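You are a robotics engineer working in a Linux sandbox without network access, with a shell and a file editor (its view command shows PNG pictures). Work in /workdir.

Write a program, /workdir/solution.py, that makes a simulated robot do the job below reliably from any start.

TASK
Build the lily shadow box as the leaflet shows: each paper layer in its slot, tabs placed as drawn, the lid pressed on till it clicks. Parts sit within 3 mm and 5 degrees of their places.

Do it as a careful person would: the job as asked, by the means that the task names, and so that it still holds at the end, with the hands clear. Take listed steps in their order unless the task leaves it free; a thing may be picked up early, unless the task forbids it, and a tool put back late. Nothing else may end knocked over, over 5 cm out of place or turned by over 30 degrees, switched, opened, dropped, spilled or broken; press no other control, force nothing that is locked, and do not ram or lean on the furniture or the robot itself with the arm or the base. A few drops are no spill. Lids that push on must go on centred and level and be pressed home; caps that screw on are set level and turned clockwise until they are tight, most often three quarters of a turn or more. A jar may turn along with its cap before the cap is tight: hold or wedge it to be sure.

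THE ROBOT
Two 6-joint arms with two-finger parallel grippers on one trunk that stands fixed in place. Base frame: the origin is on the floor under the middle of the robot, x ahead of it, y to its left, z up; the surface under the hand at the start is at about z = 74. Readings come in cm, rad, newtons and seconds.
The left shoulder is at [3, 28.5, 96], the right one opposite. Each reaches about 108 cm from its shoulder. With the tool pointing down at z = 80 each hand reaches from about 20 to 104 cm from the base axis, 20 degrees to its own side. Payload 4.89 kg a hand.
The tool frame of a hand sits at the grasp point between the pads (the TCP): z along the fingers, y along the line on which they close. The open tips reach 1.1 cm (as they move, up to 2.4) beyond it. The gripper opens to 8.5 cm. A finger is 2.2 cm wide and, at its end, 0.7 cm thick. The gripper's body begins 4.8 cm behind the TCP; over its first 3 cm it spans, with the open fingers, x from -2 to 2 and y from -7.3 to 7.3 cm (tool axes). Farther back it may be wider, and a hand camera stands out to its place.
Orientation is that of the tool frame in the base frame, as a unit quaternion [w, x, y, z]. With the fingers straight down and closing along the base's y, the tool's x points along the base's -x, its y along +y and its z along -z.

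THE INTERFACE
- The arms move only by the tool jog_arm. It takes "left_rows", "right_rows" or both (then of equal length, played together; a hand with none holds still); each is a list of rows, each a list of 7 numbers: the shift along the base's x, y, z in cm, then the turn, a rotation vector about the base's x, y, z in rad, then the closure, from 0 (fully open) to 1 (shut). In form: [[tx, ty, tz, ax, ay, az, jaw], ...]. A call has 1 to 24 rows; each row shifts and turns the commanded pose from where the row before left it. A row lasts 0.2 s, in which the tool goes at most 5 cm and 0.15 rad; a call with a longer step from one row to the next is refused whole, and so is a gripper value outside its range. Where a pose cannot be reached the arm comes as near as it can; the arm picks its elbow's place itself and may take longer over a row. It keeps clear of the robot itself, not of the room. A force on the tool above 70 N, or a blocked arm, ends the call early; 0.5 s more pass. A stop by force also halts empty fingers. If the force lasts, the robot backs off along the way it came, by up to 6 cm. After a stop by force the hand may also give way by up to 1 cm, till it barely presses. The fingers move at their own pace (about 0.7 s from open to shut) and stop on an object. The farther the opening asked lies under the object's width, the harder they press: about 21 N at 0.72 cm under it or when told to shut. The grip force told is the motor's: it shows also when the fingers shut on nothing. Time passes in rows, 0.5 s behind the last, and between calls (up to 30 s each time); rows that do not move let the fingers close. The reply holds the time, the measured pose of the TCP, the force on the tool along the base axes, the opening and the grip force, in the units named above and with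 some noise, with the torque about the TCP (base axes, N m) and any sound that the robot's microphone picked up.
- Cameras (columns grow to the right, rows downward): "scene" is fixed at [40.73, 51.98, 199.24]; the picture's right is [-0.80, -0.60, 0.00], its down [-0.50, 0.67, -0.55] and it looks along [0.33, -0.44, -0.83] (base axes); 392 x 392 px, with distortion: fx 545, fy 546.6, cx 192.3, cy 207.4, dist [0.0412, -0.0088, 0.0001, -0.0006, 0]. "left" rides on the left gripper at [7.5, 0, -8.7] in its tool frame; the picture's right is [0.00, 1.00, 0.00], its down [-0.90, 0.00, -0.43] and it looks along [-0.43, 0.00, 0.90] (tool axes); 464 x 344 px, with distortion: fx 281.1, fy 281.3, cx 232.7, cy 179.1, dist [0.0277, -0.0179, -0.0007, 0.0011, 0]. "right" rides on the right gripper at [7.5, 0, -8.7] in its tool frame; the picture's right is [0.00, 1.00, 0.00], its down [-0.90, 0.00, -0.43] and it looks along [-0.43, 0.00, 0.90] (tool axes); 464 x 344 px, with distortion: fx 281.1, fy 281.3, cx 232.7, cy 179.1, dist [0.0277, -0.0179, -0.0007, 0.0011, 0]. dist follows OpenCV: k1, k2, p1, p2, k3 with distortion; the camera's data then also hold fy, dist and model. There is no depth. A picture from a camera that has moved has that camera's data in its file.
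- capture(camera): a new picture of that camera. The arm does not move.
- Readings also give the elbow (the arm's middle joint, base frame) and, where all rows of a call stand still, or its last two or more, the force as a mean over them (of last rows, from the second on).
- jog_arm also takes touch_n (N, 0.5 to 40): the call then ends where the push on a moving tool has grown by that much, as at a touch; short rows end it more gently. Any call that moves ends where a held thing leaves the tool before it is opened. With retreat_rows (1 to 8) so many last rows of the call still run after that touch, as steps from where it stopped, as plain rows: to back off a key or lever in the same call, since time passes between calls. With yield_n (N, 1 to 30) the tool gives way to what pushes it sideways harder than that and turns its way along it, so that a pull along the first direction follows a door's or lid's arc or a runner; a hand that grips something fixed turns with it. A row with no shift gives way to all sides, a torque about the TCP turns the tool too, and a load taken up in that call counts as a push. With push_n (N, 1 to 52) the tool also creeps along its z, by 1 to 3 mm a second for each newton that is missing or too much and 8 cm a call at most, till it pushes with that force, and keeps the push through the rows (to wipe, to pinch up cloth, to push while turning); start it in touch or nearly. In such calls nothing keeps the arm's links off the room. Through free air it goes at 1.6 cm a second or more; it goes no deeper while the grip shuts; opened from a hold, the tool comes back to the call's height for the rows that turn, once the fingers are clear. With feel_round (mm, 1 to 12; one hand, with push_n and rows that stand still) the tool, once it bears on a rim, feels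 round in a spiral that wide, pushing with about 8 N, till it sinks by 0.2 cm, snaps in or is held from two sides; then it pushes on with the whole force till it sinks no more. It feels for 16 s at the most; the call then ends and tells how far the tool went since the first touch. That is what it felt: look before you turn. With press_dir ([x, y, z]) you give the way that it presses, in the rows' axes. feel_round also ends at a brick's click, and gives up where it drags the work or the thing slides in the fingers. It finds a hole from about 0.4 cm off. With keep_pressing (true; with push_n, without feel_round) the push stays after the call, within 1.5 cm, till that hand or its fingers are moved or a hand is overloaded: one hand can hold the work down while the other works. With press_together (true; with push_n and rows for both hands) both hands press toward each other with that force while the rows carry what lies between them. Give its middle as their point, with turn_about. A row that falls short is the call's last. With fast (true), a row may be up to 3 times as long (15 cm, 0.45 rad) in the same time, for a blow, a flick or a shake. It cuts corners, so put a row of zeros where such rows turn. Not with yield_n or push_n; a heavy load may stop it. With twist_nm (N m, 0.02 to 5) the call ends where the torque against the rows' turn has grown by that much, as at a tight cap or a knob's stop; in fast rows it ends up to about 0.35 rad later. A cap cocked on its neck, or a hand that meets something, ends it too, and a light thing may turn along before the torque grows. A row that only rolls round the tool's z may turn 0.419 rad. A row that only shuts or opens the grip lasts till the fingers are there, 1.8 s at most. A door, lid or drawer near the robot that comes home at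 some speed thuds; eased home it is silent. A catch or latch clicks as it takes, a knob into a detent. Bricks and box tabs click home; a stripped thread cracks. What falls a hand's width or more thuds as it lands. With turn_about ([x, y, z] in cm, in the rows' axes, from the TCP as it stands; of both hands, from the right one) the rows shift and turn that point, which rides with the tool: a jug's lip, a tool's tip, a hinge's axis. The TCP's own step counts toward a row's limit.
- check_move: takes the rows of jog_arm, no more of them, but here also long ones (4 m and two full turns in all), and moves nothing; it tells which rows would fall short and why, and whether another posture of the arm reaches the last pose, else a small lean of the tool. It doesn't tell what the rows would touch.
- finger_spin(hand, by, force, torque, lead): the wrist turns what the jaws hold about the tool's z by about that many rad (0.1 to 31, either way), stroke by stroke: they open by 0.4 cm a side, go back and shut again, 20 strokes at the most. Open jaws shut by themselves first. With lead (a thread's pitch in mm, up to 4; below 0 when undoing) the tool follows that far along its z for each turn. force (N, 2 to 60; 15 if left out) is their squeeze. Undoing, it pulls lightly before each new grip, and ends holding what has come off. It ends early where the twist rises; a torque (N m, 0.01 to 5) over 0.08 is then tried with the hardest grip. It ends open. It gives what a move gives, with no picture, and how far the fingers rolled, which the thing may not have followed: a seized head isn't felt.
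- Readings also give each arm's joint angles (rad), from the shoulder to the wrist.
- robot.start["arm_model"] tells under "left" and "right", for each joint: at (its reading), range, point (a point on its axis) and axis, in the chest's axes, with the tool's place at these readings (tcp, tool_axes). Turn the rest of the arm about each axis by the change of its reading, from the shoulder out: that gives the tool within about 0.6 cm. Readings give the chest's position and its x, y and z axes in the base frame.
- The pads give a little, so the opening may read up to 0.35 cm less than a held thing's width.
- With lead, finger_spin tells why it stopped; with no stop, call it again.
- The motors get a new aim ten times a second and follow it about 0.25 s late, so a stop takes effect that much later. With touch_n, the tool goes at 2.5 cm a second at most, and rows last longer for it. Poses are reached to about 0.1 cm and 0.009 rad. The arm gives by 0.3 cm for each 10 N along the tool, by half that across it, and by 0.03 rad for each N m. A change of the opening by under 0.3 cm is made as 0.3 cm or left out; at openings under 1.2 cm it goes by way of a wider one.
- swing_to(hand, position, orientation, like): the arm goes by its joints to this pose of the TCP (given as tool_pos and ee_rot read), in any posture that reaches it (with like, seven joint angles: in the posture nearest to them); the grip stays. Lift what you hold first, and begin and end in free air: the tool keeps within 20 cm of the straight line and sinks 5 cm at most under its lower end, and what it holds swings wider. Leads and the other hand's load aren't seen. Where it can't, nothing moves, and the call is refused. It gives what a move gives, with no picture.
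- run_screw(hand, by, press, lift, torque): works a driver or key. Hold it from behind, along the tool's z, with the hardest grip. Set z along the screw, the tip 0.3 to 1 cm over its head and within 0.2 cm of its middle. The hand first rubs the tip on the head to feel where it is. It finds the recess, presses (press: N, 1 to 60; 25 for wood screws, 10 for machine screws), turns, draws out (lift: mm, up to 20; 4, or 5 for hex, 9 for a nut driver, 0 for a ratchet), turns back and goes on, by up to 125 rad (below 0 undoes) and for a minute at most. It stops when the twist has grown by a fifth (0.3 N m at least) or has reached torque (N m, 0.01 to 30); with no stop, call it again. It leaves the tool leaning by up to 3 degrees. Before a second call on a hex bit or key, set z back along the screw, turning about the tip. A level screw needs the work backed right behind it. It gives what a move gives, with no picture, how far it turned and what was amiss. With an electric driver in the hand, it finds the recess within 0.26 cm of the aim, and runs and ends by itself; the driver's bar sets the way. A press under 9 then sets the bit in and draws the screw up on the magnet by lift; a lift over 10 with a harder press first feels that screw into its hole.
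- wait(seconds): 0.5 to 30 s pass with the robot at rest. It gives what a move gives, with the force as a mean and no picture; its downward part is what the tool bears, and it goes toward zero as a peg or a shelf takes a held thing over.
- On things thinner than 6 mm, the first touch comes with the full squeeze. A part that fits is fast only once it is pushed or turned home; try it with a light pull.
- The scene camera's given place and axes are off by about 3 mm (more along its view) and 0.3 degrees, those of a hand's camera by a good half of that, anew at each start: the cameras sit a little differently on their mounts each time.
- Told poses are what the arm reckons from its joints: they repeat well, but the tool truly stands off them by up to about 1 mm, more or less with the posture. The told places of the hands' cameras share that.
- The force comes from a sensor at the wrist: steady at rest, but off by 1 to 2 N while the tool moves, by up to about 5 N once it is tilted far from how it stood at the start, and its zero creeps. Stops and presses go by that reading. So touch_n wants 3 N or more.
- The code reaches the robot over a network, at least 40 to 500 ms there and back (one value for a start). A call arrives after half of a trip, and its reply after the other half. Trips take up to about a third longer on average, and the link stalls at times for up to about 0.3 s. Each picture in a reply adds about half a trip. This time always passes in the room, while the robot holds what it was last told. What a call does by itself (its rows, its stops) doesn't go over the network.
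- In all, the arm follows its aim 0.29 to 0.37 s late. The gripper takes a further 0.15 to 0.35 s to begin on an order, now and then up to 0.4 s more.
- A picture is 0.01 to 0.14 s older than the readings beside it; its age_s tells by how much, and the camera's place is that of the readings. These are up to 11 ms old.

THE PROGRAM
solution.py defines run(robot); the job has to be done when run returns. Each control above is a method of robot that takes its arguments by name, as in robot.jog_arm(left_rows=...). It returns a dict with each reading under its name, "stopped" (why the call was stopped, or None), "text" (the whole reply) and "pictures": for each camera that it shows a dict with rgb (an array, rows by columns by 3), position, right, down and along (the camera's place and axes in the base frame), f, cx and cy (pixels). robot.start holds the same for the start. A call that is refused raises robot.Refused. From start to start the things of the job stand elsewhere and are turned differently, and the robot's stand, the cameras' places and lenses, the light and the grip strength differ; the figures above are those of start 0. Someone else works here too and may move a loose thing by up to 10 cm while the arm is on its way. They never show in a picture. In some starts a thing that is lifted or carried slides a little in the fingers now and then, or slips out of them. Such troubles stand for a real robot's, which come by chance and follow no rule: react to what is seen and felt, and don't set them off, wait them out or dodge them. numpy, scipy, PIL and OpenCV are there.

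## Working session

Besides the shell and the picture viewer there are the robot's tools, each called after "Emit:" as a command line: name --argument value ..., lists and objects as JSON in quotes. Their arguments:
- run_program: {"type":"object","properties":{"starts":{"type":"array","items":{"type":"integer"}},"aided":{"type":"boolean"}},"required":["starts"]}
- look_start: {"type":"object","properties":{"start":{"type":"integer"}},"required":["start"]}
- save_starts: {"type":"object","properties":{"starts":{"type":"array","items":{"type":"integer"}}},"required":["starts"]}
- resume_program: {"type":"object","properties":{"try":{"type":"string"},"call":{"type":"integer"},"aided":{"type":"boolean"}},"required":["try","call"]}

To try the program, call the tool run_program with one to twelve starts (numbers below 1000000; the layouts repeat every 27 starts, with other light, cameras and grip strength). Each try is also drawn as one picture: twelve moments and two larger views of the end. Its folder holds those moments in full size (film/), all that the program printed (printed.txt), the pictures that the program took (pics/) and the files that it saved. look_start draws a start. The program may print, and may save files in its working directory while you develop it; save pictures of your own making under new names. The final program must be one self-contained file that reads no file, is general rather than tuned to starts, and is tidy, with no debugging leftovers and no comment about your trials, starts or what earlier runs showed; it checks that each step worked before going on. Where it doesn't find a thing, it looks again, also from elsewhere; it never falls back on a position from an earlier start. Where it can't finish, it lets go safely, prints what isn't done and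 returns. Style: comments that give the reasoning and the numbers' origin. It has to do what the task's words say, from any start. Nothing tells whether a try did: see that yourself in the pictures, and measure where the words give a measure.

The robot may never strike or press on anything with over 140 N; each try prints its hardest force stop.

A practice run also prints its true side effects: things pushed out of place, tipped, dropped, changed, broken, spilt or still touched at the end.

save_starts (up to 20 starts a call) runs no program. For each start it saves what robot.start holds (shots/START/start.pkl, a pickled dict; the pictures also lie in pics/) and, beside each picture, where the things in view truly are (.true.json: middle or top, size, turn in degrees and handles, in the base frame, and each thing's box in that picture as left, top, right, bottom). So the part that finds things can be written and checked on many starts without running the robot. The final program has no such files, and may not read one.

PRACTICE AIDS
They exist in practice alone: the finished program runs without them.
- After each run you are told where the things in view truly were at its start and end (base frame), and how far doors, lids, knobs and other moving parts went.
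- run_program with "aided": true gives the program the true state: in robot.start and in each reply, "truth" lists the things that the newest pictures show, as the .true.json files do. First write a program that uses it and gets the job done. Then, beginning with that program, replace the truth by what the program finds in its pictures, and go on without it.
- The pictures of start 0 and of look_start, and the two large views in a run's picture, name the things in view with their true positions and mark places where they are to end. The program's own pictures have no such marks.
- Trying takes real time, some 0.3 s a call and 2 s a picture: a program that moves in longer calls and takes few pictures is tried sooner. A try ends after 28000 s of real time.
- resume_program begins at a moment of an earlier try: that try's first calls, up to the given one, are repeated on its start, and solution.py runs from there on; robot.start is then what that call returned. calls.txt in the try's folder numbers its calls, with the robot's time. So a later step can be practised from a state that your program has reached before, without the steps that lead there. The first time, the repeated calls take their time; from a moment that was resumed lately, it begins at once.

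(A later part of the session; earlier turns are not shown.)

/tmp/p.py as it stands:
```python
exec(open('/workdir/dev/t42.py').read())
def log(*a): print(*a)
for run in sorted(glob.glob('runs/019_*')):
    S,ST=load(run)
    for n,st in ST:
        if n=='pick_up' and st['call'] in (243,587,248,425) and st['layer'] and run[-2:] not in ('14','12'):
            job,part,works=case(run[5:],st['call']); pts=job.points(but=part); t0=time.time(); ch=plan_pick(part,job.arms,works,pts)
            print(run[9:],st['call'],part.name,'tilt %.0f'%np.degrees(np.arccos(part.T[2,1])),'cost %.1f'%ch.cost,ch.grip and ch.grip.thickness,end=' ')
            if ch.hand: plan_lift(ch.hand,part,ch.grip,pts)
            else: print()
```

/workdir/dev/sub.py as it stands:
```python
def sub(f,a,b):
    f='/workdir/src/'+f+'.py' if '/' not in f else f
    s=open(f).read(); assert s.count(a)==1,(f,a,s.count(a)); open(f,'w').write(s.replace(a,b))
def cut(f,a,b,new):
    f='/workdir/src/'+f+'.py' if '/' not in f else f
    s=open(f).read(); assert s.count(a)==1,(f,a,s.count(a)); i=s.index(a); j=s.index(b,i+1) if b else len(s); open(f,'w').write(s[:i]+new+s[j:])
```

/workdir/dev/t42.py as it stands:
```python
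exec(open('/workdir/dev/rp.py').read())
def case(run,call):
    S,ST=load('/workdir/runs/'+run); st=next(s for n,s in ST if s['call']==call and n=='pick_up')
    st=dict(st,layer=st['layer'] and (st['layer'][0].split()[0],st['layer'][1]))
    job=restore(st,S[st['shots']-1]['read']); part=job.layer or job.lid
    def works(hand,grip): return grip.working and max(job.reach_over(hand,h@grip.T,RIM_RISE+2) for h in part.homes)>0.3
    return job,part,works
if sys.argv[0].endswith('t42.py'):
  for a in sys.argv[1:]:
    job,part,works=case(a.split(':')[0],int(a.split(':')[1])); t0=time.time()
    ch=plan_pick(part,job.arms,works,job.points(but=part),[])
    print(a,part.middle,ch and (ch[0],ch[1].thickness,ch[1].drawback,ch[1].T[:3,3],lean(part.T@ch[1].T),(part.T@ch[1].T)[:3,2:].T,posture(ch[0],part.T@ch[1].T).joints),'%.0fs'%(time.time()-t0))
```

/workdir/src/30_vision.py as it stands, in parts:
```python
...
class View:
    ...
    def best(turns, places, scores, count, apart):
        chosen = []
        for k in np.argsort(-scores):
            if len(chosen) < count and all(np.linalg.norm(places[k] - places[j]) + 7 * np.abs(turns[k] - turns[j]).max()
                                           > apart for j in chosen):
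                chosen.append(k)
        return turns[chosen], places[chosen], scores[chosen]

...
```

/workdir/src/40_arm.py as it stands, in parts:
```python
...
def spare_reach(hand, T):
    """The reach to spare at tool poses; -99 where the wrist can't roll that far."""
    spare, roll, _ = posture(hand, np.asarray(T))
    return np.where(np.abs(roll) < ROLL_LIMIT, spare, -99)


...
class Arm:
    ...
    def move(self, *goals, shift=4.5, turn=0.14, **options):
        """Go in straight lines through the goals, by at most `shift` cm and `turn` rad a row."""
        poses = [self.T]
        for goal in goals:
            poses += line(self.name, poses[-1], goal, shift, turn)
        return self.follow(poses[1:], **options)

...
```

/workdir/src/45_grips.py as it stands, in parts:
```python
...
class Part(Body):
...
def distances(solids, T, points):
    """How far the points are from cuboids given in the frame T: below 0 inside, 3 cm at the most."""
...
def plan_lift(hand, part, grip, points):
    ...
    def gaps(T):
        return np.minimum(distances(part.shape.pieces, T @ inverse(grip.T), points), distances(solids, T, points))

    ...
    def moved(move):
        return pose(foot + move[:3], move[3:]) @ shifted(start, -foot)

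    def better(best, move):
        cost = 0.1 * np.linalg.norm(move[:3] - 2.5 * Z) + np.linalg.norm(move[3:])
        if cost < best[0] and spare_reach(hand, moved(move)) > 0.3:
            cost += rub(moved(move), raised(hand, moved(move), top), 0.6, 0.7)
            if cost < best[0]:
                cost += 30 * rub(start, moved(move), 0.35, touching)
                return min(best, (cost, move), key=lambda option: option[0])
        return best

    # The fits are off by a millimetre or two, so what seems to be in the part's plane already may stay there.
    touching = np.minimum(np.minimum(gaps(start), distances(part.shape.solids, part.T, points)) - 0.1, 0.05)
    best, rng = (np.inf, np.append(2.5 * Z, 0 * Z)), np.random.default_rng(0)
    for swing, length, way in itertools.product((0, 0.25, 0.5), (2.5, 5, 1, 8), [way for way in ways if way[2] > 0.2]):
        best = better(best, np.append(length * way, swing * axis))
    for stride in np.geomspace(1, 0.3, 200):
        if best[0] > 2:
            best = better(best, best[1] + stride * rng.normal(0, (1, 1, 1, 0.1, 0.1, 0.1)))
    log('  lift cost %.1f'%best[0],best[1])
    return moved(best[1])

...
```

```bash
cd /workdir; cat > /tmp/e12.py <<'EOF'
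exec(open('/workdir/dev/sub.py').read())
cut('45_grips','''    # The fits are off by a millimetre or two''','''    best, rng''','''    # The fits are off by a few millimetres, so what seems to touch the part already may seem to pass through it.
    touching = np.where(np.minimum(gaps(start), distances(part.shape.solids, part.T, points)) < 0.3, -1, 0.05)
''')
sub('45_grips','if cost < best[0] and spare_reach(hand, moved(move)) > 0.3:','if cost < best[0] and move[2] > 0.2 and spare_reach(hand, moved(move)) > 0.3:')
EOF
python3 /tmp/e12.py; sed -i "s/ and st\['call'\] in (243,587,248,425)//" /tmp/p.py; time python3 /tmp/p.py | sed 's/np.float..//g' | grep -v "cost 0.[01] \[ *-\?0\.[0-9]* *-\?0\.[0-9]* *2\.[45]"
```

```text
start10 243 teal tilt 22 cost 16.4 0.4   lift cost 3.9 [0.   0.   1.   0.03 0.25 0.  ]
start10 587 yellow tilt 89 cost 7.3 0.9   lift cost 1.2 [ 6.78 -4.55  1.24 -0.13 -0.06  0.  ]
start13 231 teal tilt 77 cost 5.6 0.9   lift cost 0.7 [1.25 1.25 1.77 0.5  0.01 0.  ]
start4 141 cream tilt 7 cost 4.9 0.4   lift cost 0.2 [-1.25  1.25  1.77 -0.   -0.    0.  ]
start4 248 blue tilt 65 cost 7.9 0.9   lift cost 1.0 [ 1.56  2.64  3.58  0.08 -0.54  0.04]
start4 425 teal tilt 92 cost 6.6 0.9   lift cost 0.3 [2.43 0.   0.61 0.   0.   0.  ]
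start9 138 cream tilt 90 cost 11.5 2.4   lift cost 0.2 [-1.77  0.    1.77  0.    0.    0.  ]
real	0m37.017s
user	0m35.470s
sys	0m1.728s
```

```bash
cd /workdir; ls; ls src dev; wc -l src/*.py; ls runs | tail -12
```

```text
dev
old
pics
runs
shots
solution.py
src
start0
view
dev:
base.py
drop.py
dry.py
e1.py
e2.py
e3.py
e4.py
e5.py
exp1.py
exp2.py
falls.pkl
falls.py
ft.sh
hook.py
kin.py
layouts.pkl
layouts.py
mk.sh
mont.py
mount6.pkl
pics.py
rot.py
rp.py
shots.py
sub.py
sum.sh
survey.py
survey2.py
t1.py
t10.py
t11.py
t12.py
t13.py
t14.py
t15.py
t16.py
t17.py
t18.py
t19.py
t2.py
t20.py
t3.py
t30.py
t31.py
t32.py
t33.py
t34.py
t35.py
t36.py
t4.py
t40.py
t41.py
t42.py
t5.py
t6.py
t7.py
t8.py
t9.py
vis0.py
vt.py

src:
10_geometry.py
20_shapes.py
30_vision.py
40_arm.py
45_grips.py
50_plan.py
60_job.py
    75 src/10_geometry.py
   216 src/20_shapes.py
   426 src/30_vision.py
   208 src/40_arm.py
   263 src/45_grips.py
   124 src/50_plan.py
   703 src/60_job.py
  2015 total
018_start5
018_start6
018_start8
018_start9
019_start0
019_start10
019_start12
019_start13
019_start14
019_start15
019_start4
019_start9
```

```bash
cd /workdir; cat src/10_geometry.py src/20_shapes.py
```

```text
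import contextlib
import functools
import itertools
from collections import namedtuple

import cv2
import numpy as np
from scipy.ndimage import gaussian_filter
from scipy.optimize import linear_sum_assignment
from scipy.spatial.transform import Rotation

# ----------------------------------------------------------------------------------------------
# Poses are 4x4 matrices in cm; angles are in rad.
# ----------------------------------------------------------------------------------------------
X, Y, Z = np.eye(3)


def unit(v):
    return np.asarray(v, float) / np.linalg.norm(v)


def pose(position=(0, 0, 0), turn=(0, 0, 0)):
    """Pose from a position and a rotation vector."""
    T = np.eye(4)
    T[:3, :3] = Rotation.from_rotvec(turn).as_matrix()
    T[:3, 3] = position
    return T


def frame(position, x, z):
    """Pose with the given z axis and its x axis as near as possible to the given one."""
    z = unit(z)
    x = unit(x - z * np.dot(x, z))
    T = np.eye(4)
    T[:3] = np.column_stack([x, np.cross(z, x), z, position])
    return T


def shifted(T, by):
    """The pose moved along the base axes."""
    return pose(by) @ T


def inverse(T):
    return np.linalg.inv(T)


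def apply(T, points):
    return np.asarray(points, float) @ T[:3, :3].T + T[:3, 3]


def step(A, B):
    """Shift and rotation vector, in base axes, that lead from pose A to pose B."""
    return B[:3, 3] - A[:3, 3], Rotation.from_matrix(B[:3, :3] @ A[:3, :3].T).as_rotvec()


def gap(A, B):
    """Distance and angle between two poses."""
    shift, turn = step(A, B)
    return np.linalg.norm(shift), np.linalg.norm(turn)


def yaw_of(T):
    return np.arctan2(T[1, 0], T[0, 0])


def wrap(angle):
    return (angle + np.pi) % (2 * np.pi) - np.pi


def all_of(*axes):
    """All combinations of the axes' values, one a row."""
    return np.stack(np.meshgrid(*axes, indexing="ij"), -1).reshape(-1, len(axes)).astype(float)


# ----------------------------------------------------------------------------------------------
# The kit. Sizes (cm) are measured from close pictures of the parts.
# Box, lid and rack: origin under the middle, z up, x along the layers, front (window) toward -y.
# Layer: origin over the middle at the height of the tab's top, x to the right, y up, z to the front.
# ----------------------------------------------------------------------------------------------
TABLE_Z = 74.0
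WORK_DEPTH = 95.0       # the leaflet stands farther away than this
BOX_HALF, BOX_INNER, BOX_HEIGHT, BOX_FLOOR = (7.51, 4.41), (6.71, 3.8), 12.8, 1.0
BAND_HALF, BAND_Z = (7.85, 4.75), (11.4, 12.0)      # the wooden band on which the lid comes to rest
WINDOW_HALF, WINDOW_BOTTOM = 5.9, 1.8
SLOT_PITCH = 0.9
LID_HALF, LID_HEIGHT, LID_WALL, HANDLE_HALF, HANDLE_TOP = (7.85, 4.75), 3.4, 0.3, (3.0, 0.7), 5.8
RACK_HALF, RACK_PLATE, RAIL_HALF, RAIL_TOP = (7.8, 11.85), 0.5, (7.5, 0.74), 2.2
RACK_PITCH, RACK_FLOOR, RAIL_WALL = 6.0, 0.8, 0.4
LAYER_HALF, LAYER_HEIGHT, LAYER_THICK, BAR, TAB_HALF, TAB_HEIGHT = 6.6, 13.6, 0.4, 0.9, 1.2, 1.8

# Steps 2 to 9 of the leaflet: from the back wall to the window, each with the place of its tab
# as seen through the window.
TABS = {"cream": 4.2, "blue": 1.4, "teal": -1.4, "pink": -4.2,
        "red": 4.2, "yellow": 1.4, "green": -1.4, "black": -4.2}
# Rectangles (x from, x to, y from, y to), mirrored in x, that cover the thin picture in each frame.
PICTURES = {"cream": [(0, 5.7, -12.7, -2.7)],
            "blue": [(0, 5.7, -12.7, -7.0)],
            "teal": [(1.8, 5.7, -12.2, -6.0), (1.8, 3.4, -6.0, -3.8)],
            "pink": [(0, 1.6, -7.5, -2.7), (0, 4.7, -10.5, -7.5)],
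            "red": [(0, 4.7, -8.3, -5.0), (0, 1.6, -12.7, -8.3)],
            "yellow": [(0, 2.3, -10.0, -5.5), (0, 0.2, -12.7, -10.0)],
            "green": [(1.4, 5.4, -12.7, -8.8)],
            "black": [(2.8, 5.7, -5.4, -2.7), (2.8, 5.7, -12.7, -10.0)]}
UPRIGHT = frame((0, 0, 0), X, -Y)       # a layer that stands in box or rack, facing the front
FACINGS = np.eye(4), pose(turn=np.pi * Y)

# Colours relative to the table's, which takes out light and white balance:
# log(red / green), log(blue / green), green.
COLOURS = {"table": (0.0, 0.0, 0.9), "white": (-0.13, 0.15, 1.45), "wood": (0.06, -0.22, 1.15),
           "cream": (-0.11, 0.0, 1.5), "black": (-0.1, 0.2, 0.33), "yellow": (0.0, -0.8, 1.35),
           "pink": (0.15, 0.29, 1.2), "red": (1.0, 0.5, 0.4), "blue": (-0.45, 0.48, 0.85),
           "teal": (-0.9, 0.07, 0.75), "green": (-0.55, -0.6, 0.85)}


def cuboid(half, z):
    return np.array([-half[0], -half[1], z[0]]), np.array([half[0], half[1], z[1]])


def outline(half, spacing):
    """Points along a rectangle round the origin."""
    xs, ys = (np.linspace(-h, h, int(2 * h / spacing) + 2) for h in half)
    return [(x, y) for x in xs for y in (ys[0], ys[-1])] + [(x, y) for x in (xs[0], xs[-1]) for y in ys[1:-1]]


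def grid(half, spacing):
    """Points that fill a rectangle round the origin."""
    return list(itertools.product(*(np.linspace(-h, h, int(2 * h / spacing) + 2) for h in half)))


def walls(half, thick, z):
    """Four cuboids, inside a rectangle round the origin."""
    return [np.sort([[*corner, z[0]], [*(corner - 2 * t * half - n * thick), z[1]]], axis=0)
            for n, t in ((X[:2], Y[:2]), (-X[:2], Y[:2]), (Y[:2], X[:2]), (-Y[:2], X[:2]))
            for corner in [(n + t) * half]]


def skin(solids, spacing):
    """Points on the faces of cuboids."""
    points = []
    for low, high in solids:
        block = np.stack(np.meshgrid(*(np.linspace(a, b, int((b - a) / spacing) + 2) for a, b in zip(low, high))), -1)
        points.append(block[((block == low) | (block == high)).any(axis=-1)])
    return np.concatenate(points)


class Shape:
    """What is known of a part: the cuboids that it is made of (pieces), fewer that do for hiding
    things (solids), edges to fit, and colour marks (point, colour, weight) for the coarse search."""

    def __init__(self):
        self.pieces, self.solids, self.marks = [], [], []
        self.edges = np.zeros((0, 4, 3))        # point, direction, normal of face 1 and of face 2
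        self.cues, self.creases = np.array([], str), np.array([], bool)

    def points(self):
        return skin(self.pieces, 0.5)

    def middle(self):
        return (self.points.min(axis=0) + self.points.max(axis=0)) / 2

    def add_edge(self, a, b, face1, face2, cue, crease=False):
        """The cue names the image feature that is higher on face 1 than beyond the edge. A crease
        shows whenever face 1 does; other edges are used only where they are the part's outline."""
        a, b = np.array(a, float), np.array(b, float)
        length = np.linalg.norm(b - a)
        spots = np.linspace(0.3, length - 0.3, max(int(length / 0.4), 1))
        rows = [(a + unit(b - a) * s, unit(b - a), face1, face2) for s in spots]
        self.edges = np.concatenate([self.edges, rows])
        self.cues = np.append(self.cues, [cue] * len(rows))
        self.creases = np.append(self.creases, [crease] * len(rows))

    def add_solid(self, low, high, cue=None, skip=()):
        """A cuboid and, with a cue, its edges except those of the faces whose normals are in skip."""
        self.solids.append((np.array(low, float), np.array(high, float)))
        if cue is None:
            return
        for i, j, k in ((0, 1, 2), (0, 2, 1), (1, 2, 0)):
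            for si, sj in itertools.product((-1, 1), repeat=2):
                faces = si * np.eye(3)[i], sj * np.eye(3)[j]
                if high[k] - low[k] < 1 or any(f @ s > 0 for f in faces for s in skip):
                    continue
                a = np.where(faces[0] + faces[1] > 0, high, low)
                self.add_edge(a, a + np.eye(3)[k] * (high[k] - low[k]), *faces, cue)

    def add_marks(self, points, z, colour, weight):
        self.marks += [(np.array([x, y, z]), colour, weight / len(points)) for x, y in points]


def sides(half, z):
    """Ends and outward normal of the four sides of a level rectangle."""
    for n, t in ((X, Y), (-X, Y), (Y, X), (-Y, X)):
        middle, along = n * [*half, 0] + z * Z, t * [*half, 0]
        yield middle - along, middle + along, n


def box_shape():
    s = Shape()
    (x, y), (xi, yi), top = BOX_HALF, BOX_INNER, BOX_HEIGHT
    sides_of_box = walls(BOX_HALF, np.subtract(BOX_HALF, BOX_INNER), (0, top))
    s.pieces = sides_of_box + walls(BAND_HALF, 0.3, BAND_Z)
    s.solids = sides_of_box + [cuboid(BAND_HALF, BAND_Z)]
    for a, b, n in sides(BOX_HALF, top):
        s.add_edge(a, b, Z, n, "light")
    for a, b, n in sides(BOX_INNER, top):
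        s.add_edge(a, b, Z, -n, "light", crease=True)
    for a, b, n in sides(BOX_HALF, BAND_Z[1]):
        s.add_edge(a, b, n, -Z, "cold", crease=True)
    for a, b, n in sides(BOX_HALF, 0):
        s.add_edge(a, b, n, -Z, "light", crease=True)
    for sx, sy in itertools.product((-1, 1), repeat=2):
        s.add_edge((sx * x, sy * y, 0.5), (sx * x, sy * y, BAND_Z[0] - 0.5), sx * X, sy * Y, "light")
    # A bright ring at the rim's height, darker on both sides of it, over walls that hide the table.
    s.add_marks(outline(((x + xi) / 2, (y + yi) / 2), 1.0), top, "light", 2.0)
    s.add_marks(outline((x + 0.7, y + 0.7), 1.0), top, "light", -1.0)
    s.add_marks(outline((xi - 0.6, yi - 0.6), 1.0), top, "light", -1.0)
    s.add_marks(outline(BOX_INNER, 3.0), 6.0, "table", -0.3)
    return s


def lid_shape():
    s = Shape()
    s.add_solid(*cuboid(LID_HALF, (0, LID_HEIGHT)), "light")
    s.add_solid(*cuboid(HANDLE_HALF, (LID_HEIGHT, HANDLE_TOP)))
    s.pieces = walls(LID_HALF, LID_WALL, (0, LID_HEIGHT)) + [cuboid(LID_HALF, (LID_HEIGHT - 0.4, LID_HEIGHT)), s.solids[1]]
    s.add_marks(outline(np.subtract(LID_HALF, 0.7), 1.0), LID_HEIGHT, "white", 1.0)
    s.add_marks(outline(np.add(LID_HALF, 0.7), 1.0), LID_HEIGHT, "white", -0.8)
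    s.add_marks(grid(np.subtract(HANDLE_HALF, 0.4), 0.6), HANDLE_TOP, "wood", 0.6)
    return s


def layer_shape(name):
    s = Shape()
    half, tab = LAYER_THICK / 2, TABS[name]
    s.add_solid((-LAYER_HALF, -LAYER_HEIGHT, -half), (LAYER_HALF, -TAB_HEIGHT, half), name)
    s.add_solid((tab - TAB_HALF, -TAB_HEIGHT, -half), (tab + TAB_HALF, 0, half), name, skip=[-Y])
    middle, reach = (LAYER_HEIGHT + TAB_HEIGHT) / 2, (LAYER_HEIGHT - TAB_HEIGHT) / 2
    s.pieces = [bar - middle * Y for bar in walls((LAYER_HALF, reach), BAR, (-half, half))] + [s.solids[1]]
    s.pieces += [np.sort([[sign * x0, y0, -0.05], [sign * x1, y1, 0.05]], axis=0)
                 for x0, x1, y0, y1 in PICTURES[name] for sign in (1, -1)]
    for inset, weight in ((BAR / 2, 1.0), (-0.5, -1.0)):    # on the frame, and beside it
        ring = outline((LAYER_HALF - inset, reach - inset), 1.0)
        s.add_marks([(x, y - middle) for x, y in ring], 0, name, weight)
    for side, weight in ((1, 0.2), (-1, -0.2)):             # the tab tells front from back
        s.add_marks([(side * tab + x, y - TAB_HEIGHT / 2) for x, y in grid((0.8, 0.5), 0.8)], 0, name, weight)
    window = np.subtract(grid((LAYER_HALF - 1.6, reach - 1.6), 1.6), (0, middle))
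    outside = np.min([np.max([x0 - abs(window[:, 0]), abs(window[:, 0]) - x1, y0 - window[:, 1], window[:, 1] - y1], axis=0)
                      for x0, x1, y0, y1 in PICTURES[name]], axis=0)
    s.add_marks(window[outside < 0], 0, name, 0.3)          # the picture tells up from down
    s.add_marks(window[outside > 0.3], 0, name, -0.3)
    return s


LAYERS = {name: layer_shape(name) for name in TABS}


def in_rack(place):
    """Pose of a layer in the rack's frame; places count from the front."""
    return pose((0, (place - 1.5) * RACK_PITCH, RACK_FLOOR + LAYER_HEIGHT)) @ UPRIGHT


def in_box(name):
    """Pose of a layer that is home, in the box's frame."""
    slot = list(TABS).index(name)
    return pose((0, (3.5 - slot) * SLOT_PITCH, BOX_FLOOR + LAYER_HEIGHT)) @ UPRIGHT


def rack_shape(filled):
    """A rack with layers in these places."""
    s = Shape()
    s.add_solid(*cuboid(RACK_HALF, (0, RACK_PLATE)))
    s.pieces = s.solids[:1]
    for a, b, n in sides(RACK_HALF, RACK_PLATE):
        s.add_edge(a, b, Z, n, "warm", crease=True)
    for place in range(4):
        along = in_rack(place)[1, 3] * Y
        s.add_solid(*np.add(cuboid(RAIL_HALF, (RACK_PLATE, RAIL_TOP)), along))
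        s.pieces += [wall + along for wall in walls(RAIL_HALF, RAIL_WALL, (RACK_PLATE, RAIL_TOP))]
    s.add_marks(outline(np.subtract(RACK_HALF, 0.7), 1.5), RACK_PLATE, "wood", 1.0)
    s.add_marks(outline(np.add(RACK_HALF, 0.8), 1.5), RACK_PLATE, "wood", -1.0)
    for place in filled:
        y, top = in_rack(place)[1, 3], RACK_FLOOR + LAYER_HEIGHT - TAB_HEIGHT
        bar = np.linspace(-6, 6, 9)
        s.add_marks([(x, y) for x in bar], top - 0.4, "paper", 0.4)
        s.add_marks([(x, y + dy) for x in bar for dy in (-1.5, 1.5)], top + 0.6, "paper", -0.2)
        s.add_marks([(x, y) for x in (-6.15, 6.15)], top - 4, "paper", 0.15)
    return s
```

```bash
cd /workdir; cat src/30_vision.py
```

```text
# ----------------------------------------------------------------------------------------------
# Seeing: a coarse search by colour, then a fit of the parts' edges in one or more pictures.
# ----------------------------------------------------------------------------------------------
# How far things may be off a guess, along and about x, y and z:
ON_TABLE = (0.6, 0.6, 0.05, 0, 0, 0.05)             # a thing that stands on the table,
ANYHOW = (0.6, 0.6, 0.6, 0.1, 0.1, 0.1)             # one that has fallen,
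NEARLY = (0.2, 0.2, 0.2, 0.015, 0.015, 0.015)       # one that was fitted before,
IN_RACK = (0.25, 0.05, 0.4, 0.03, 0.02, 0)          # a layer that leans in its rail,
IN_HAND = (0.5, 0, 0.3, 0, 0.08, 0)                 # a thing that lies flat between the pads (tool axes),
MOUNT = (0.2, 0.2, 0.4, 0.004, 0.004, 0.004)        # a camera on its mount,
SWAY = (0.07, 0.07, 0.07, 0.0007, 0.0007, 0.0007)   # and the arm under it, in one picture.
TAB_SHOWS = 0.22    # see tab_shows
FOUND = 0.55        # a part that is where the fit puts it has a support of 0.7 or more


class Guess:
    """A pose to be fitted, with how far it may be off (0: not at all) along and about the axes
    of a pivot, which is the pose itself unless another is given."""

    def __init__(self, T, spread=(0,) * 6, pivot=None):
        self.place(T, spread, pivot)

    def place(self, T, spread=(0,) * 6, pivot=None):
        self.prior = T if pivot is None else pivot
        self.offset, self.spread, self.change = inverse(self.prior) @ T, np.array(spread, float), np.zeros(6)

    @property
    def pivot(self):
        return self.prior @ pose(self.change[:3], self.change[3:])

    @property
    def T(self):
        return self.pivot @ self.offset


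class Body(Guess):
    """A part at a guessed pose. After a fit, support is the share of its edges in view that were
    found where the pose puts them, and seen is the length of those in pixels."""

    def __init__(self, shape, T, spread=(0,) * 6, pivot=None):
        super().__init__(T, spread, pivot)
        self.shape, self.support, self.seen = shape, 0.0, 0.0

    @property
    def points(self):
        return apply(self.T, self.shape.points)

    @property
    def middle(self):
        return apply(self.T, self.shape.middle)


class Camera:
    """How a camera sits off its told place, and the colour in which it last showed the table."""

    def __init__(self):
        self.mount, self.table_tint = Guess(np.eye(4)), None


def gripper_solids(width):
    """Hull of a gripper in its tool frame: the two pads, finger links, knuckles, body, camera."""
    tip, solids = tip_reach(width), []
    for half, thick, back in ((1.1, 0.7, 0), (1.5, 2.0, 1.8), (1.3, 4.0, 4.3)):
        for sign in (1, -1):
            corners = [-half, sign * width / 2, tip - 7.5], [half, sign * (width / 2 + thick), tip - back]
            solids.append(np.sort(corners, axis=0))
    return np.array(solids + [cuboid((2.0, 5.3 + width / 4), (-6.3, -4.8)), cuboid((2.0, 6.4 + width / 9), (-10.3, -6.3)),
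                              cuboid((4.0, 4.0), (-30, -7.8)), ((2.0, -3.0, -12.0), (10.0, 3.0, -7.5))])


def tip_reach(width):
    """How far the finger tips stand beyond the TCP: 2.4 cm shut, 1.1 cm open, on an arc between."""
    return 2.4 - 1.3 * (width / 8.5) ** 2.5


def hidden(points, eye, T, solids):
    """Which of the points are hidden from the eye by cuboids given in the frame T."""
    back = inverse(T)
    points = apply(back, points)
    rays = apply(back, eye) - points + 1e-9
    out = np.zeros(len(points), bool)
    for low, high in solids:
        a, b = (low - points) / rays, (high - points) / rays
        enter, leave = np.minimum(a, b).max(axis=1), np.maximum(a, b).min(axis=1)
        out |= (enter < leave) & (leave > 0) & (enter < 1)
    return out


def sample(image, uv):
    uv = np.asarray(uv, np.float32)
    return cv2.remap(image, uv[..., 0], uv[..., 1], cv2.INTER_CUBIC, borderMode=cv2.BORDER_REPLICATE)


class View:
    """A picture, its camera, and the grippers ([(tool pose, opening)]) that may be in the way."""

    def __init__(self, picture, camera, grippers):
        self.told = frame(picture["position"], np.array(picture["right"]), picture["along"])
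        self.mount = camera.mount
        self.sway = Guess(np.eye(4), SWAY)
        self.focal = np.array([picture["f"], picture.get("fy", picture["f"])])
        self.centre = np.array([picture["cx"], picture["cy"]])
        self.distortion = picture.get("dist", np.zeros(5))
        self.blockers = [(T, gripper_solids(width)[:-1] + [[-0.2], [0.2]]) for T, width in grippers]
        rgb = np.asarray(picture["rgb"], np.float32) + 2
        self.size = np.array(rgb.shape[1::-1])
        red, blue, green = camera.table_tint = self.table_tint(rgb, camera.table_tint)
        self.image = rgb / np.exp(5 * green + np.array([red, 0, blue], np.float32)).astype(np.float32)
        self.glare = rgb.max(axis=-1) > 248
        self.features = {}

    @property
    def T(self):
        return self.told @ self.mount.T @ self.sway.T

    def project(self, points):
        """Pixels of base-frame points, and which of them lie in the picture."""
        p = apply(inverse(self.T), points)
        depth = np.maximum(p[..., 2], 0.1)
        x, y = np.clip(p[..., 0] / depth, -1.5, 1.5), np.clip(p[..., 1] / depth, -1.5, 1.5)
        k1, k2, p1, p2, k3 = self.distortion
        r2 = x * x + y * y
        radial = 1 + r2 * (k1 + r2 * (k2 + r2 * k3))
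        uv = self.centre + self.focal * np.stack([x * radial + 2 * p1 * x * y + p2 * (r2 + 2 * x * x),
                                                  y * radial + p1 * (r2 + 2 * y * y) + 2 * p2 * x * y], -1)
        return uv, (p[..., 2] > 2) & ((uv > 2) & (uv < self.size - 3)).all(axis=-1)

    def sees(self, points, bodies=()):
        """Which points lie in the picture and behind neither a gripper nor one of the bodies."""
        ok = self.project(points)[1]
        eye = self.T[:3, 3]
        for T, solids in self.blockers:
            ok[ok] = ~hidden(points[ok], eye, T, solids)
        for body in bodies:
            behind = np.flatnonzero(ok)[hidden(points[ok], eye, body.T, body.shape.solids)]
            if len(behind):
                ok[behind] = ~hidden(points[behind], eye, body.T, body.shape.pieces)
        return ok

    def table_tint(self, rgb, last):
        """The commonest colour where the table top is in the picture, as log(red / green),
        log(blue / green) and a fifth of log(green). A camera keeps its colour cast, so after its
        first picture, which shows mostly bare table, only colours near the last one count."""
        points = all_of(np.arange(64, 100, 0.7), np.arange(-55, 55, 0.7), [TABLE_Z])
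        uv, inside = self.project(points)
        uv = np.round(uv[inside]).astype(int)
        pixels = cv2.GaussianBlur(rgb, (0, 0), 1)
        logs = np.log(pixels[uv[:, 1], uv[:, 0]] if len(uv) > 200 else pixels[::8, ::8].reshape(-1, 3))
        tints = np.column_stack([logs[:, 0] - logs[:, 1], logs[:, 2] - logs[:, 1], 0.2 * logs[:, 1]])
        if last is not None:
            tints = tints[(np.abs(tints - last) < (0.06, 0.06, 0.12)).all(axis=1)]
            if len(tints) < 30:
                return last
        tries = tints[::len(tints) // 100 + 1]
        for _ in range(4):
            weights = np.exp(-((tints - tries[:, None]) ** 2).sum(axis=2) / (2 * 0.03 ** 2))
            tries = weights @ tints / weights.sum(axis=1, keepdims=True)
        return tries[weights.sum(axis=1).argmax()]

    def feature(self, name):
        """An image that is high where the picture is light, warm, cold, or of one of the COLOURS."""
        if not self.features:
            r, g, b = np.moveaxis(cv2.GaussianBlur(self.image, (0, 0), 0.6), -1, 0)
            warm = 3 * (r - b) / (r + b)
            self.features = {"light": np.minimum((g + b) / 2, 1.8), "warm": warm, "cold": -warm}
            tint = np.stack([np.log(r / g), np.log(b / g), np.log(g)], -1)
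            odds = {}
            for colour, (rg, bg, level) in COLOURS.items():
                # Strong colours fade with blur and glare, so they get a wider range than pale ones.
                spread = 0.06 + 0.22 * np.hypot(rg + 0.07, bg - 0.07)
                off = (tint - [rg, bg, np.log(level)]) / [spread, spread, 0.35]
                odds[colour] = np.exp(-0.5 * (off ** 2).sum(axis=-1))
            total = sum(odds.values()) + 0.02
            self.features.update({colour: (o / total).astype(np.float32) for colour, o in odds.items()})
            self.features["glare"] = self.features["white"] * self.glare
            self.features["cream"] += self.features["glare"]      # overexposed, cream looks white
            self.features["paper"] = sum(self.features[colour] for colour in TABS)
        return self.features[name]

    def shows(self, colour, whites):
        """An image that is 1 where the colour is the likeliest one. Glare on the white bodies isn't cream."""
        image = self.feature(colour)
        if colour == "cream":
            known = np.zeros_like(image)
            for body in whites:
                cv2.fillConvexPoly(known, cv2.convexHull(self.project(body.points)[0].astype(np.int32)), 1)
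            image = image - self.feature("glare") * cv2.dilate(known, np.ones((5, 5)))
        return np.clip(3 * image - 0.9, 0, 1)


def over_table(points, table):
    front, right, left = table
    return (points[..., 0] > front) & (points[..., 1] > right) & (points[..., 1] < left)


def search(shape, views, base, half, angles, count=1, apart=2, cell=0.5):
    """Slide the shape's marks over the xy plane of `base` (+-half) and turn them about its z.
    Returns the best distinct places as [(score, pose)]."""
    margin = int(max(np.hypot(*p[:2]) for p, _, _ in shape.marks) / cell) + 2
    nx, ny = (int(h / cell) for h in half)
    xs, ys = (np.arange(-n - margin, n + margin + 1) * cell for n in (nx, ny))
    plane = np.stack([*np.meshgrid(xs, ys, indexing="ij"), np.zeros((len(xs), len(ys)))], -1)
    maps = {}
    for z in {p[2] for p, _, _ in shape.marks}:
        points = apply(base, plane + z * Z)
        looks = [(v, v.project(points)[0], v.sees(points.reshape(-1, 3)).reshape(plane.shape[:2])) for v in views]
        seen = sum(ok.astype(np.float32) for _, _, ok in looks)
        for colour in {c for p, c, _ in shape.marks if p[2] == z}:
            # Out of sight counts as plain table.
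            plain = float(colour in ("light", "table"))
            total = sum((sample(v.feature(colour), uv) - plain) * ok for v, uv, ok in looks)
            maps[z, colour] = total / np.maximum(seen, 1)
    scores = np.zeros((len(angles), 2 * nx + 1, 2 * ny + 1), np.float32)
    for score, angle in zip(scores, angles):
        turn = pose(turn=angle * Z)[:2, :2]
        for p, colour, weight in shape.marks:
            i, j = margin + np.round(turn @ p[:2] / cell).astype(int)
            score += weight * maps[p[2], colour][i:i + 2 * nx + 1, j:j + 2 * ny + 1]
    found, apart = [], int(apart / cell)
    for _ in range(count):
        k, i, j = np.unravel_index(scores.argmax(), scores.shape)
        found.append((float(scores[k, i, j]), base @ pose(((i - nx) * cell, (j - ny) * cell, 0), angles[k] * Z)))
        scores[:, max(i - apart, 0):i + apart + 1, max(j - apart, 0):j + apart + 1] = -9
    return found


def search_space(shape, views, middle, half, scenery, whites, table, guesses, count=8, cell=0.5):
    """Poses for a part that may lie anyhow within +-half of a point. Each cell of that space is
    rated by how many of the views that see it show the part's colour there; the marks are then
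    moved through the cells from many random beginnings. Returns the best poses, and the guesses,
    as [(score, pose)]."""
    axes = [np.arange(m - h, m + h, cell) for m, h in zip(middle, half)] + [TABLE_Z + np.arange(-0.8, 29, cell)]
    cells, size = all_of(*axes), np.array([len(axis) for axis in axes])
    marks, colours, weights = map(np.array, zip(*shape.marks))
    ratings = {colour: np.zeros(len(cells), np.float32) for colour in dict.fromkeys(colours)}
    looks = [(uv.astype(np.float32).reshape(size[0], -1, 2), inside) for uv, inside in (v.project(cells) for v in views)]
    for colour, rating in ratings.items():
        shows = np.array([sample(v.shows(colour, whites), uv).ravel() * inside for v, (uv, inside) in zip(views, looks)])
        some = (shows.sum(axis=0) > 0.25 * np.sum([inside for _, inside in looks], axis=0)) & (cells[:, 2] > TABLE_Z - 0.5)
        seen = np.array([v.sees(cells[some], scenery) for v in views])
        rating[some] = ((shows[:, some] * seen).sum(axis=0) / np.maximum(seen.sum(axis=0) + 0.5, 2.5)) ** 2
    first = np.array([list(ratings).index(colour) for colour in colours]) * len(cells)
    own = marks[weights > 0]
    centre, rng = own.mean(axis=0), np.random.default_rng(0)
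    corners = np.concatenate([all_of(*np.transpose(solid)) for solid in shape.solids]) - centre

    def rate(turns, places, blur):
        """Scores of these poses of the marks' centre, after lifting them out of the table."""
        places[:, 2] = np.maximum(places[:, 2], TABLE_Z - (turns[:, 2] @ corners.T).min(axis=1))
        spots = (marks - centre) @ turns.transpose(0, 2, 1) + places[:, None]
        index = np.clip(np.rint((spots - cells[0]) / cell).astype(int), 0, size - 1)
        return blurred[blur][first + index @ (size[1] * size[2], size[2], 1)] @ weights * over_table(places, table)

    def climb(turns, places, blur, stride):
        scores = rate(turns, places, blur)
        for stride in np.geomspace(stride, stride / 4, 80):
            new = (Rotation.from_rotvec(rng.normal(0, stride / 8, places.shape)).as_matrix() @ turns,
                   places + rng.normal(0, stride, places.shape))
            new_scores = rate(*new, blur)
            better = new_scores > scores
            turns[better], places[better], scores[better] = new[0][better], new[1][better], new_scores[better]
        return turns, places, scores

    def best(turns, places, scores, count, apart):
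        chosen = []
        for k in np.argsort(-scores):
            if len(chosen) < count and all(np.linalg.norm(places[k] - places[j]) + 7 * np.abs(turns[k] - turns[j]).max()
                                           > apart for j in chosen):
                chosen.append(k)
        return turns[chosen], places[chosen], scores[chosen]

    blurred = {blur: np.concatenate([gaussian_filter(r.reshape(size), blur / cell).ravel() for r in ratings.values()])
               for blur in (0.6, 0.2)}
    odds = ratings[colours[0]].astype(float) ** 2 * over_table(cells, table) + 1e-12     # a bright floor looks cream
    # A fallen part mostly stands about as it was held (the first guess), or lies on a face.
    quarters, many = Rotation.create_group("O").as_matrix(), 7000
    turns = np.concatenate([Rotation.from_quat(rng.normal(size=(many, 4))).as_matrix(),
                            Rotation.from_rotvec(rng.normal(0, 0.3, (many, 3))).as_matrix() @ guesses[0][:3, :3],
                            Rotation.from_rotvec(rng.uniform(0, 7, (many, 1)) * Z).as_matrix() @ rng.choice(quarters, many)])
    places = cells[rng.choice(len(cells), len(turns), p=odds / odds.sum())]
    places -= np.einsum("nij,nj->ni", turns, rng.choice(own, len(turns)) - centre)
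    keep = np.argsort(-rate(turns, places, 0.6))[:600]
    turns, places, _ = best(*climb(turns[keep], places[keep], 0.6, 0.9), 16, 3)
    # A part that fits one way nearly fits when turned over or by a quarter, so try all those.
    turns, places = (turns[:, None] @ quarters).reshape(-1, 3, 3), places.repeat(len(quarters), axis=0)
    found = best(*climb(turns, places, 0.2, 0.35), count, 2)
    return ([(score, frame(place - R @ centre, R[:, 0], R[:, 2])) for R, place, score in zip(*found)]
            + [(rate(T[None, :3, :3], apply(T, [centre]), 0.2)[0], T) for T in guesses])


def find_edges(view, body, others, reach):
    """Look across each visible edge sample of the body, within reach pixels, for the edge in the
    picture. Returns the samples' points, outward normals in the picture, the offsets found along
    these, their weights (0 where nothing was found) and the edge length that each stands for."""
    shape, T = body.shape, body.T
    points = apply(T, shape.edges[:, 0])
    along, face1, face2 = (shape.edges[:, k] @ T[:3, :3].T for k in (1, 2, 3))
    to_eye = view.T[:3, 3] - points
    to_eye /= np.linalg.norm(to_eye, axis=1, keepdims=True)
    shows1, shows2 = (face1 * to_eye).sum(axis=1), (face2 * to_eye).sum(axis=1)
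    use = np.where(shape.creases, shows1 > 0.15, shows1 * shows2 < 0)
    use[use] = view.sees((points + 0.06 * (face1 + face2) + 0.3 * to_eye)[use], [body, *others])
    outward = np.where(shape.creases[:, None], face2, face1 + face2)[use]
    points, along, cues = points[use], along[use], shape.cues[use]
    if not len(points):
        return points, np.zeros((0, 2)), *np.zeros((3, 0))
    uv = view.project(points)[0]
    tangent = view.project(points + 0.4 * along)[0] - uv
    length = np.linalg.norm(tangent, axis=1)
    tangent /= length[:, None] + 1e-9
    normal = tangent[:, ::-1] * [1, -1]
    normal *= np.sign(((view.project(points + 0.1 * outward)[0] - uv) * normal).sum(axis=1))[:, None]

    offsets = np.arange(-reach - 1, reach + 1.01, 0.5)
    lines = [uv[:, None] + offsets[:, None] * normal[:, None] + s * tangent[:, None] for s in (-1.2, 0, 1.2)]
    if reach > 2:       # far from the answer, only an edge of the right kind will do
        profile = np.zeros(lines[0].shape[:2])
        for cue in set(cues):
            profile[cues == cue] = np.mean([sample(view.feature(cue), line[cues == cue]) for line in lines], axis=0)
        slope = profile[:, :-2] - profile[:, 2:]
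    else:               # near it, the plain colour change places the edge without bias
        profile = np.mean([sample(view.image, line) for line in lines], axis=0)
        slope = np.linalg.norm(profile[:, :-2] - profile[:, 2:], axis=-1)
    offsets = offsets[2:-2]
    before, middle, after = slope[:, :-2], slope[:, 1:-1], slope[:, 2:]
    peaks = np.where((middle >= before) & (middle > after), middle, 0) * np.exp(-(offsets / reach) ** 2 / 2)
    best = np.arange(len(points)), peaks.argmax(axis=1)
    before, middle, after = before[best], middle[best], after[best]
    offset = offsets[best[1]] + np.clip(0.25 * (after - before) / (2 * middle - before - after + 1e-9), -0.5, 0.5)
    weight = np.clip((peaks[best] - 0.025) / 0.1, 0, 1)     # camera grain gives slopes up to about 0.025
    return points, normal, offset, weight, np.minimum(length, 5)


def fit(views, bodies, scenery=(), reaches=(8, 6, 4, 3, 2, 1.5, 1.5)):
    """Move the bodies and cameras, as far as their spreads allow, till the bodies' edges lie on
    the pictures' (robust Gauss-Newton). The scenery only hides things."""
    guesses = list({id(g): g for g in [*bodies, *(v.mount for v in views), *(v.sway for v in views)]}.values())
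    column = {id(g): slice(6 * k, 6 * k + 6) for k, g in enumerate(guesses)}
    stiffness = np.concatenate([1 / np.maximum(g.spread, 1e-7) ** 2 for g in guesses])
    for reach in reaches:
        rows, offsets, weights, lengths, owners = [], [], [], [], []
        for view, (index, body) in itertools.product(views, enumerate(bodies)):
            others = [b for b in [*bodies, *scenery] if b is not body]
            points, normal, offset, weight, length = find_edges(view, body, others, reach)
            seen, own = apply(inverse(view.T), points), apply(inverse(body.pivot), points)
            # How the edge moves along its normal in the picture as the point moves before the camera.
            pull = np.column_stack([normal, -(normal * seen[:, :2]).sum(axis=1) / seen[:, 2]])
            pull *= view.focal[0] / seen[:, 2:]
            own_pull = pull @ view.T[:3, :3].T @ body.pivot[:3, :3]
            row = np.zeros((len(points), len(stiffness)))
            row[:, column[id(body)]] = np.hstack([own_pull, np.cross(own, own_pull)])
            row[:, column[id(view.mount)]] = row[:, column[id(view.sway)]] = -np.hstack([pull, np.cross(seen, pull)])
            for table, values in zip((rows, offsets, weights, lengths, owners),
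                                     (row, offset, weight, length, np.full(len(points), index))):
                table.append(values)
        rows, offsets, weights, lengths, owners = map(np.concatenate, (rows, offsets, weights, lengths, owners))
        so_far, move = np.concatenate([g.change for g in guesses]), np.zeros(len(stiffness))
        for scale in np.geomspace(reach, 0.25 * reach, 5):
            trust = weights * lengths / (1 + ((offsets - rows @ move) / scale) ** 2) ** 2
            move = np.linalg.solve((rows.T * trust) @ rows + np.diag(stiffness),
                                   rows.T @ (trust * offsets) - stiffness * so_far)
        for g in guesses:
            g.change = g.change + move[column[id(g)]]
    hits = (np.abs(offsets - rows @ move) < 0.7) * np.minimum(2 * weights, 1) * lengths
    for index, body in enumerate(bodies):
        body.seen = hits[owners == index].sum()
        body.support = body.seen / max(lengths[owners == index].sum(), 1)


def sideways_support(shape, T, views, scenery):
    """A layer's frame is nearly square, so it may pass for one at T when it is turned by a quarter."""
    centre = pose((0, -(LAYER_HEIGHT + TAB_HEIGHT) / 2, 0))
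    bodies = [Body(shape, T @ centre @ pose(turn=turn * Z) @ inverse(centre), (0.6, 0.6, 0.1, 0, 0, 0.05), T @ centre)
              for turn in (np.pi / 2, -np.pi / 2)]
    for body in bodies:
        fit(views, [body], scenery)
    return max(body.support for body in bodies)


def tab_shows(name, T, views, scenery):
    """How clearly the views agree on the layer's colour at the tab of a layer at T, and not just above it.
    That is 0.3 or more where the layer is there, 0.2 at most if it is a slot off, raised or turned round."""

    def colour_at(heights):
        points = apply(T, all_of(TABS[name] + np.array([-0.7, 0, 0.7]), heights, [0]))
        shares = [sample(v.feature(name), v.project(points)[0][None]).mean() for v in views if v.sees(points, scenery).all()]
        return np.quantile(shares, 0.25) ** 2 if len(shares) > 1 else 0

    return colour_at((-1.1, -0.5)) - colour_at((0.8, 1.3))


def window_in_front(views, box, scenery):
    """Above 0 if the window is on the side of the box that its pose calls the front. Across the
    window's border the colour changes by 0.3 of the table's or more, on the back wall by 0.1 at most."""
    border = [((sign * WINDOW_HALF, z), (-sign, 0)) for sign in (1, -1) for z in np.linspace(2.6, 10.2, 10)]
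    border += [((x, WINDOW_BOTTOM), (0, 1)) for x in np.linspace(-5, 5, 12)]
    spots, inward = np.moveaxis(np.array(border), 1, 0)
    vote = 0.0
    for view, sign, y in itertools.product(views, (1, -1), (BOX_HALF[1] + 0.05, BOX_INNER[1] - 0.05)):
        pair = [apply(box.T, np.insert(spots + d * inward, 1, -sign * y, axis=1)) for d in (0.45, -0.4)]
        inside, outside = (sample(view.image, view.project(points)[0][None])[0] for points in pair)
        seen = view.sees(pair[0], [box, *scenery]) & view.sees(pair[1], [box, *scenery])
        vote += sign * (np.minimum(np.linalg.norm(inside - outside, axis=1), 0.4) - 0.2)[seen].sum()
    return vote


def table_edges(views):
    """The x of the table's front edge and the y of its right and left edges: the lines along which
    the colour changes most steadily. An edge that doesn't show counts as at the end of the view."""

    def edge(across, along, axes):
        points = all_of(across, along, [TABLE_Z])[:, axes].reshape(len(across), len(along), 3)
        change, seen = np.zeros((2, len(across) - 4))
        for view in views:
            colours = sample(view.image, view.project(points)[0])
            ok = view.sees(points.reshape(-1, 3)).reshape(points.shape[:2])
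            ok = ok[4:] & ok[:-4]
            change += (np.minimum(np.linalg.norm(colours[4:] - colours[:-4], axis=-1), 0.2) * ok).sum(axis=1)
            seen += ok.sum(axis=1)
        change = change / np.maximum(seen, 15)
        best = np.argmax(change > 0.9 * change.max()) if change.max() > 0.12 else np.flatnonzero(seen >= 15)[-1]
        return across[best + 2]

    # Each is looked for from the table outward.
    front = edge(np.arange(72, 48, -0.5), np.arange(-50, 50, 1.0), [0, 1, 2])
    return front, *(edge(sign * np.arange(52, 75, 0.5), front + np.arange(2, 25, 0.5), [1, 0, 2]) for sign in (-1, 1))
```

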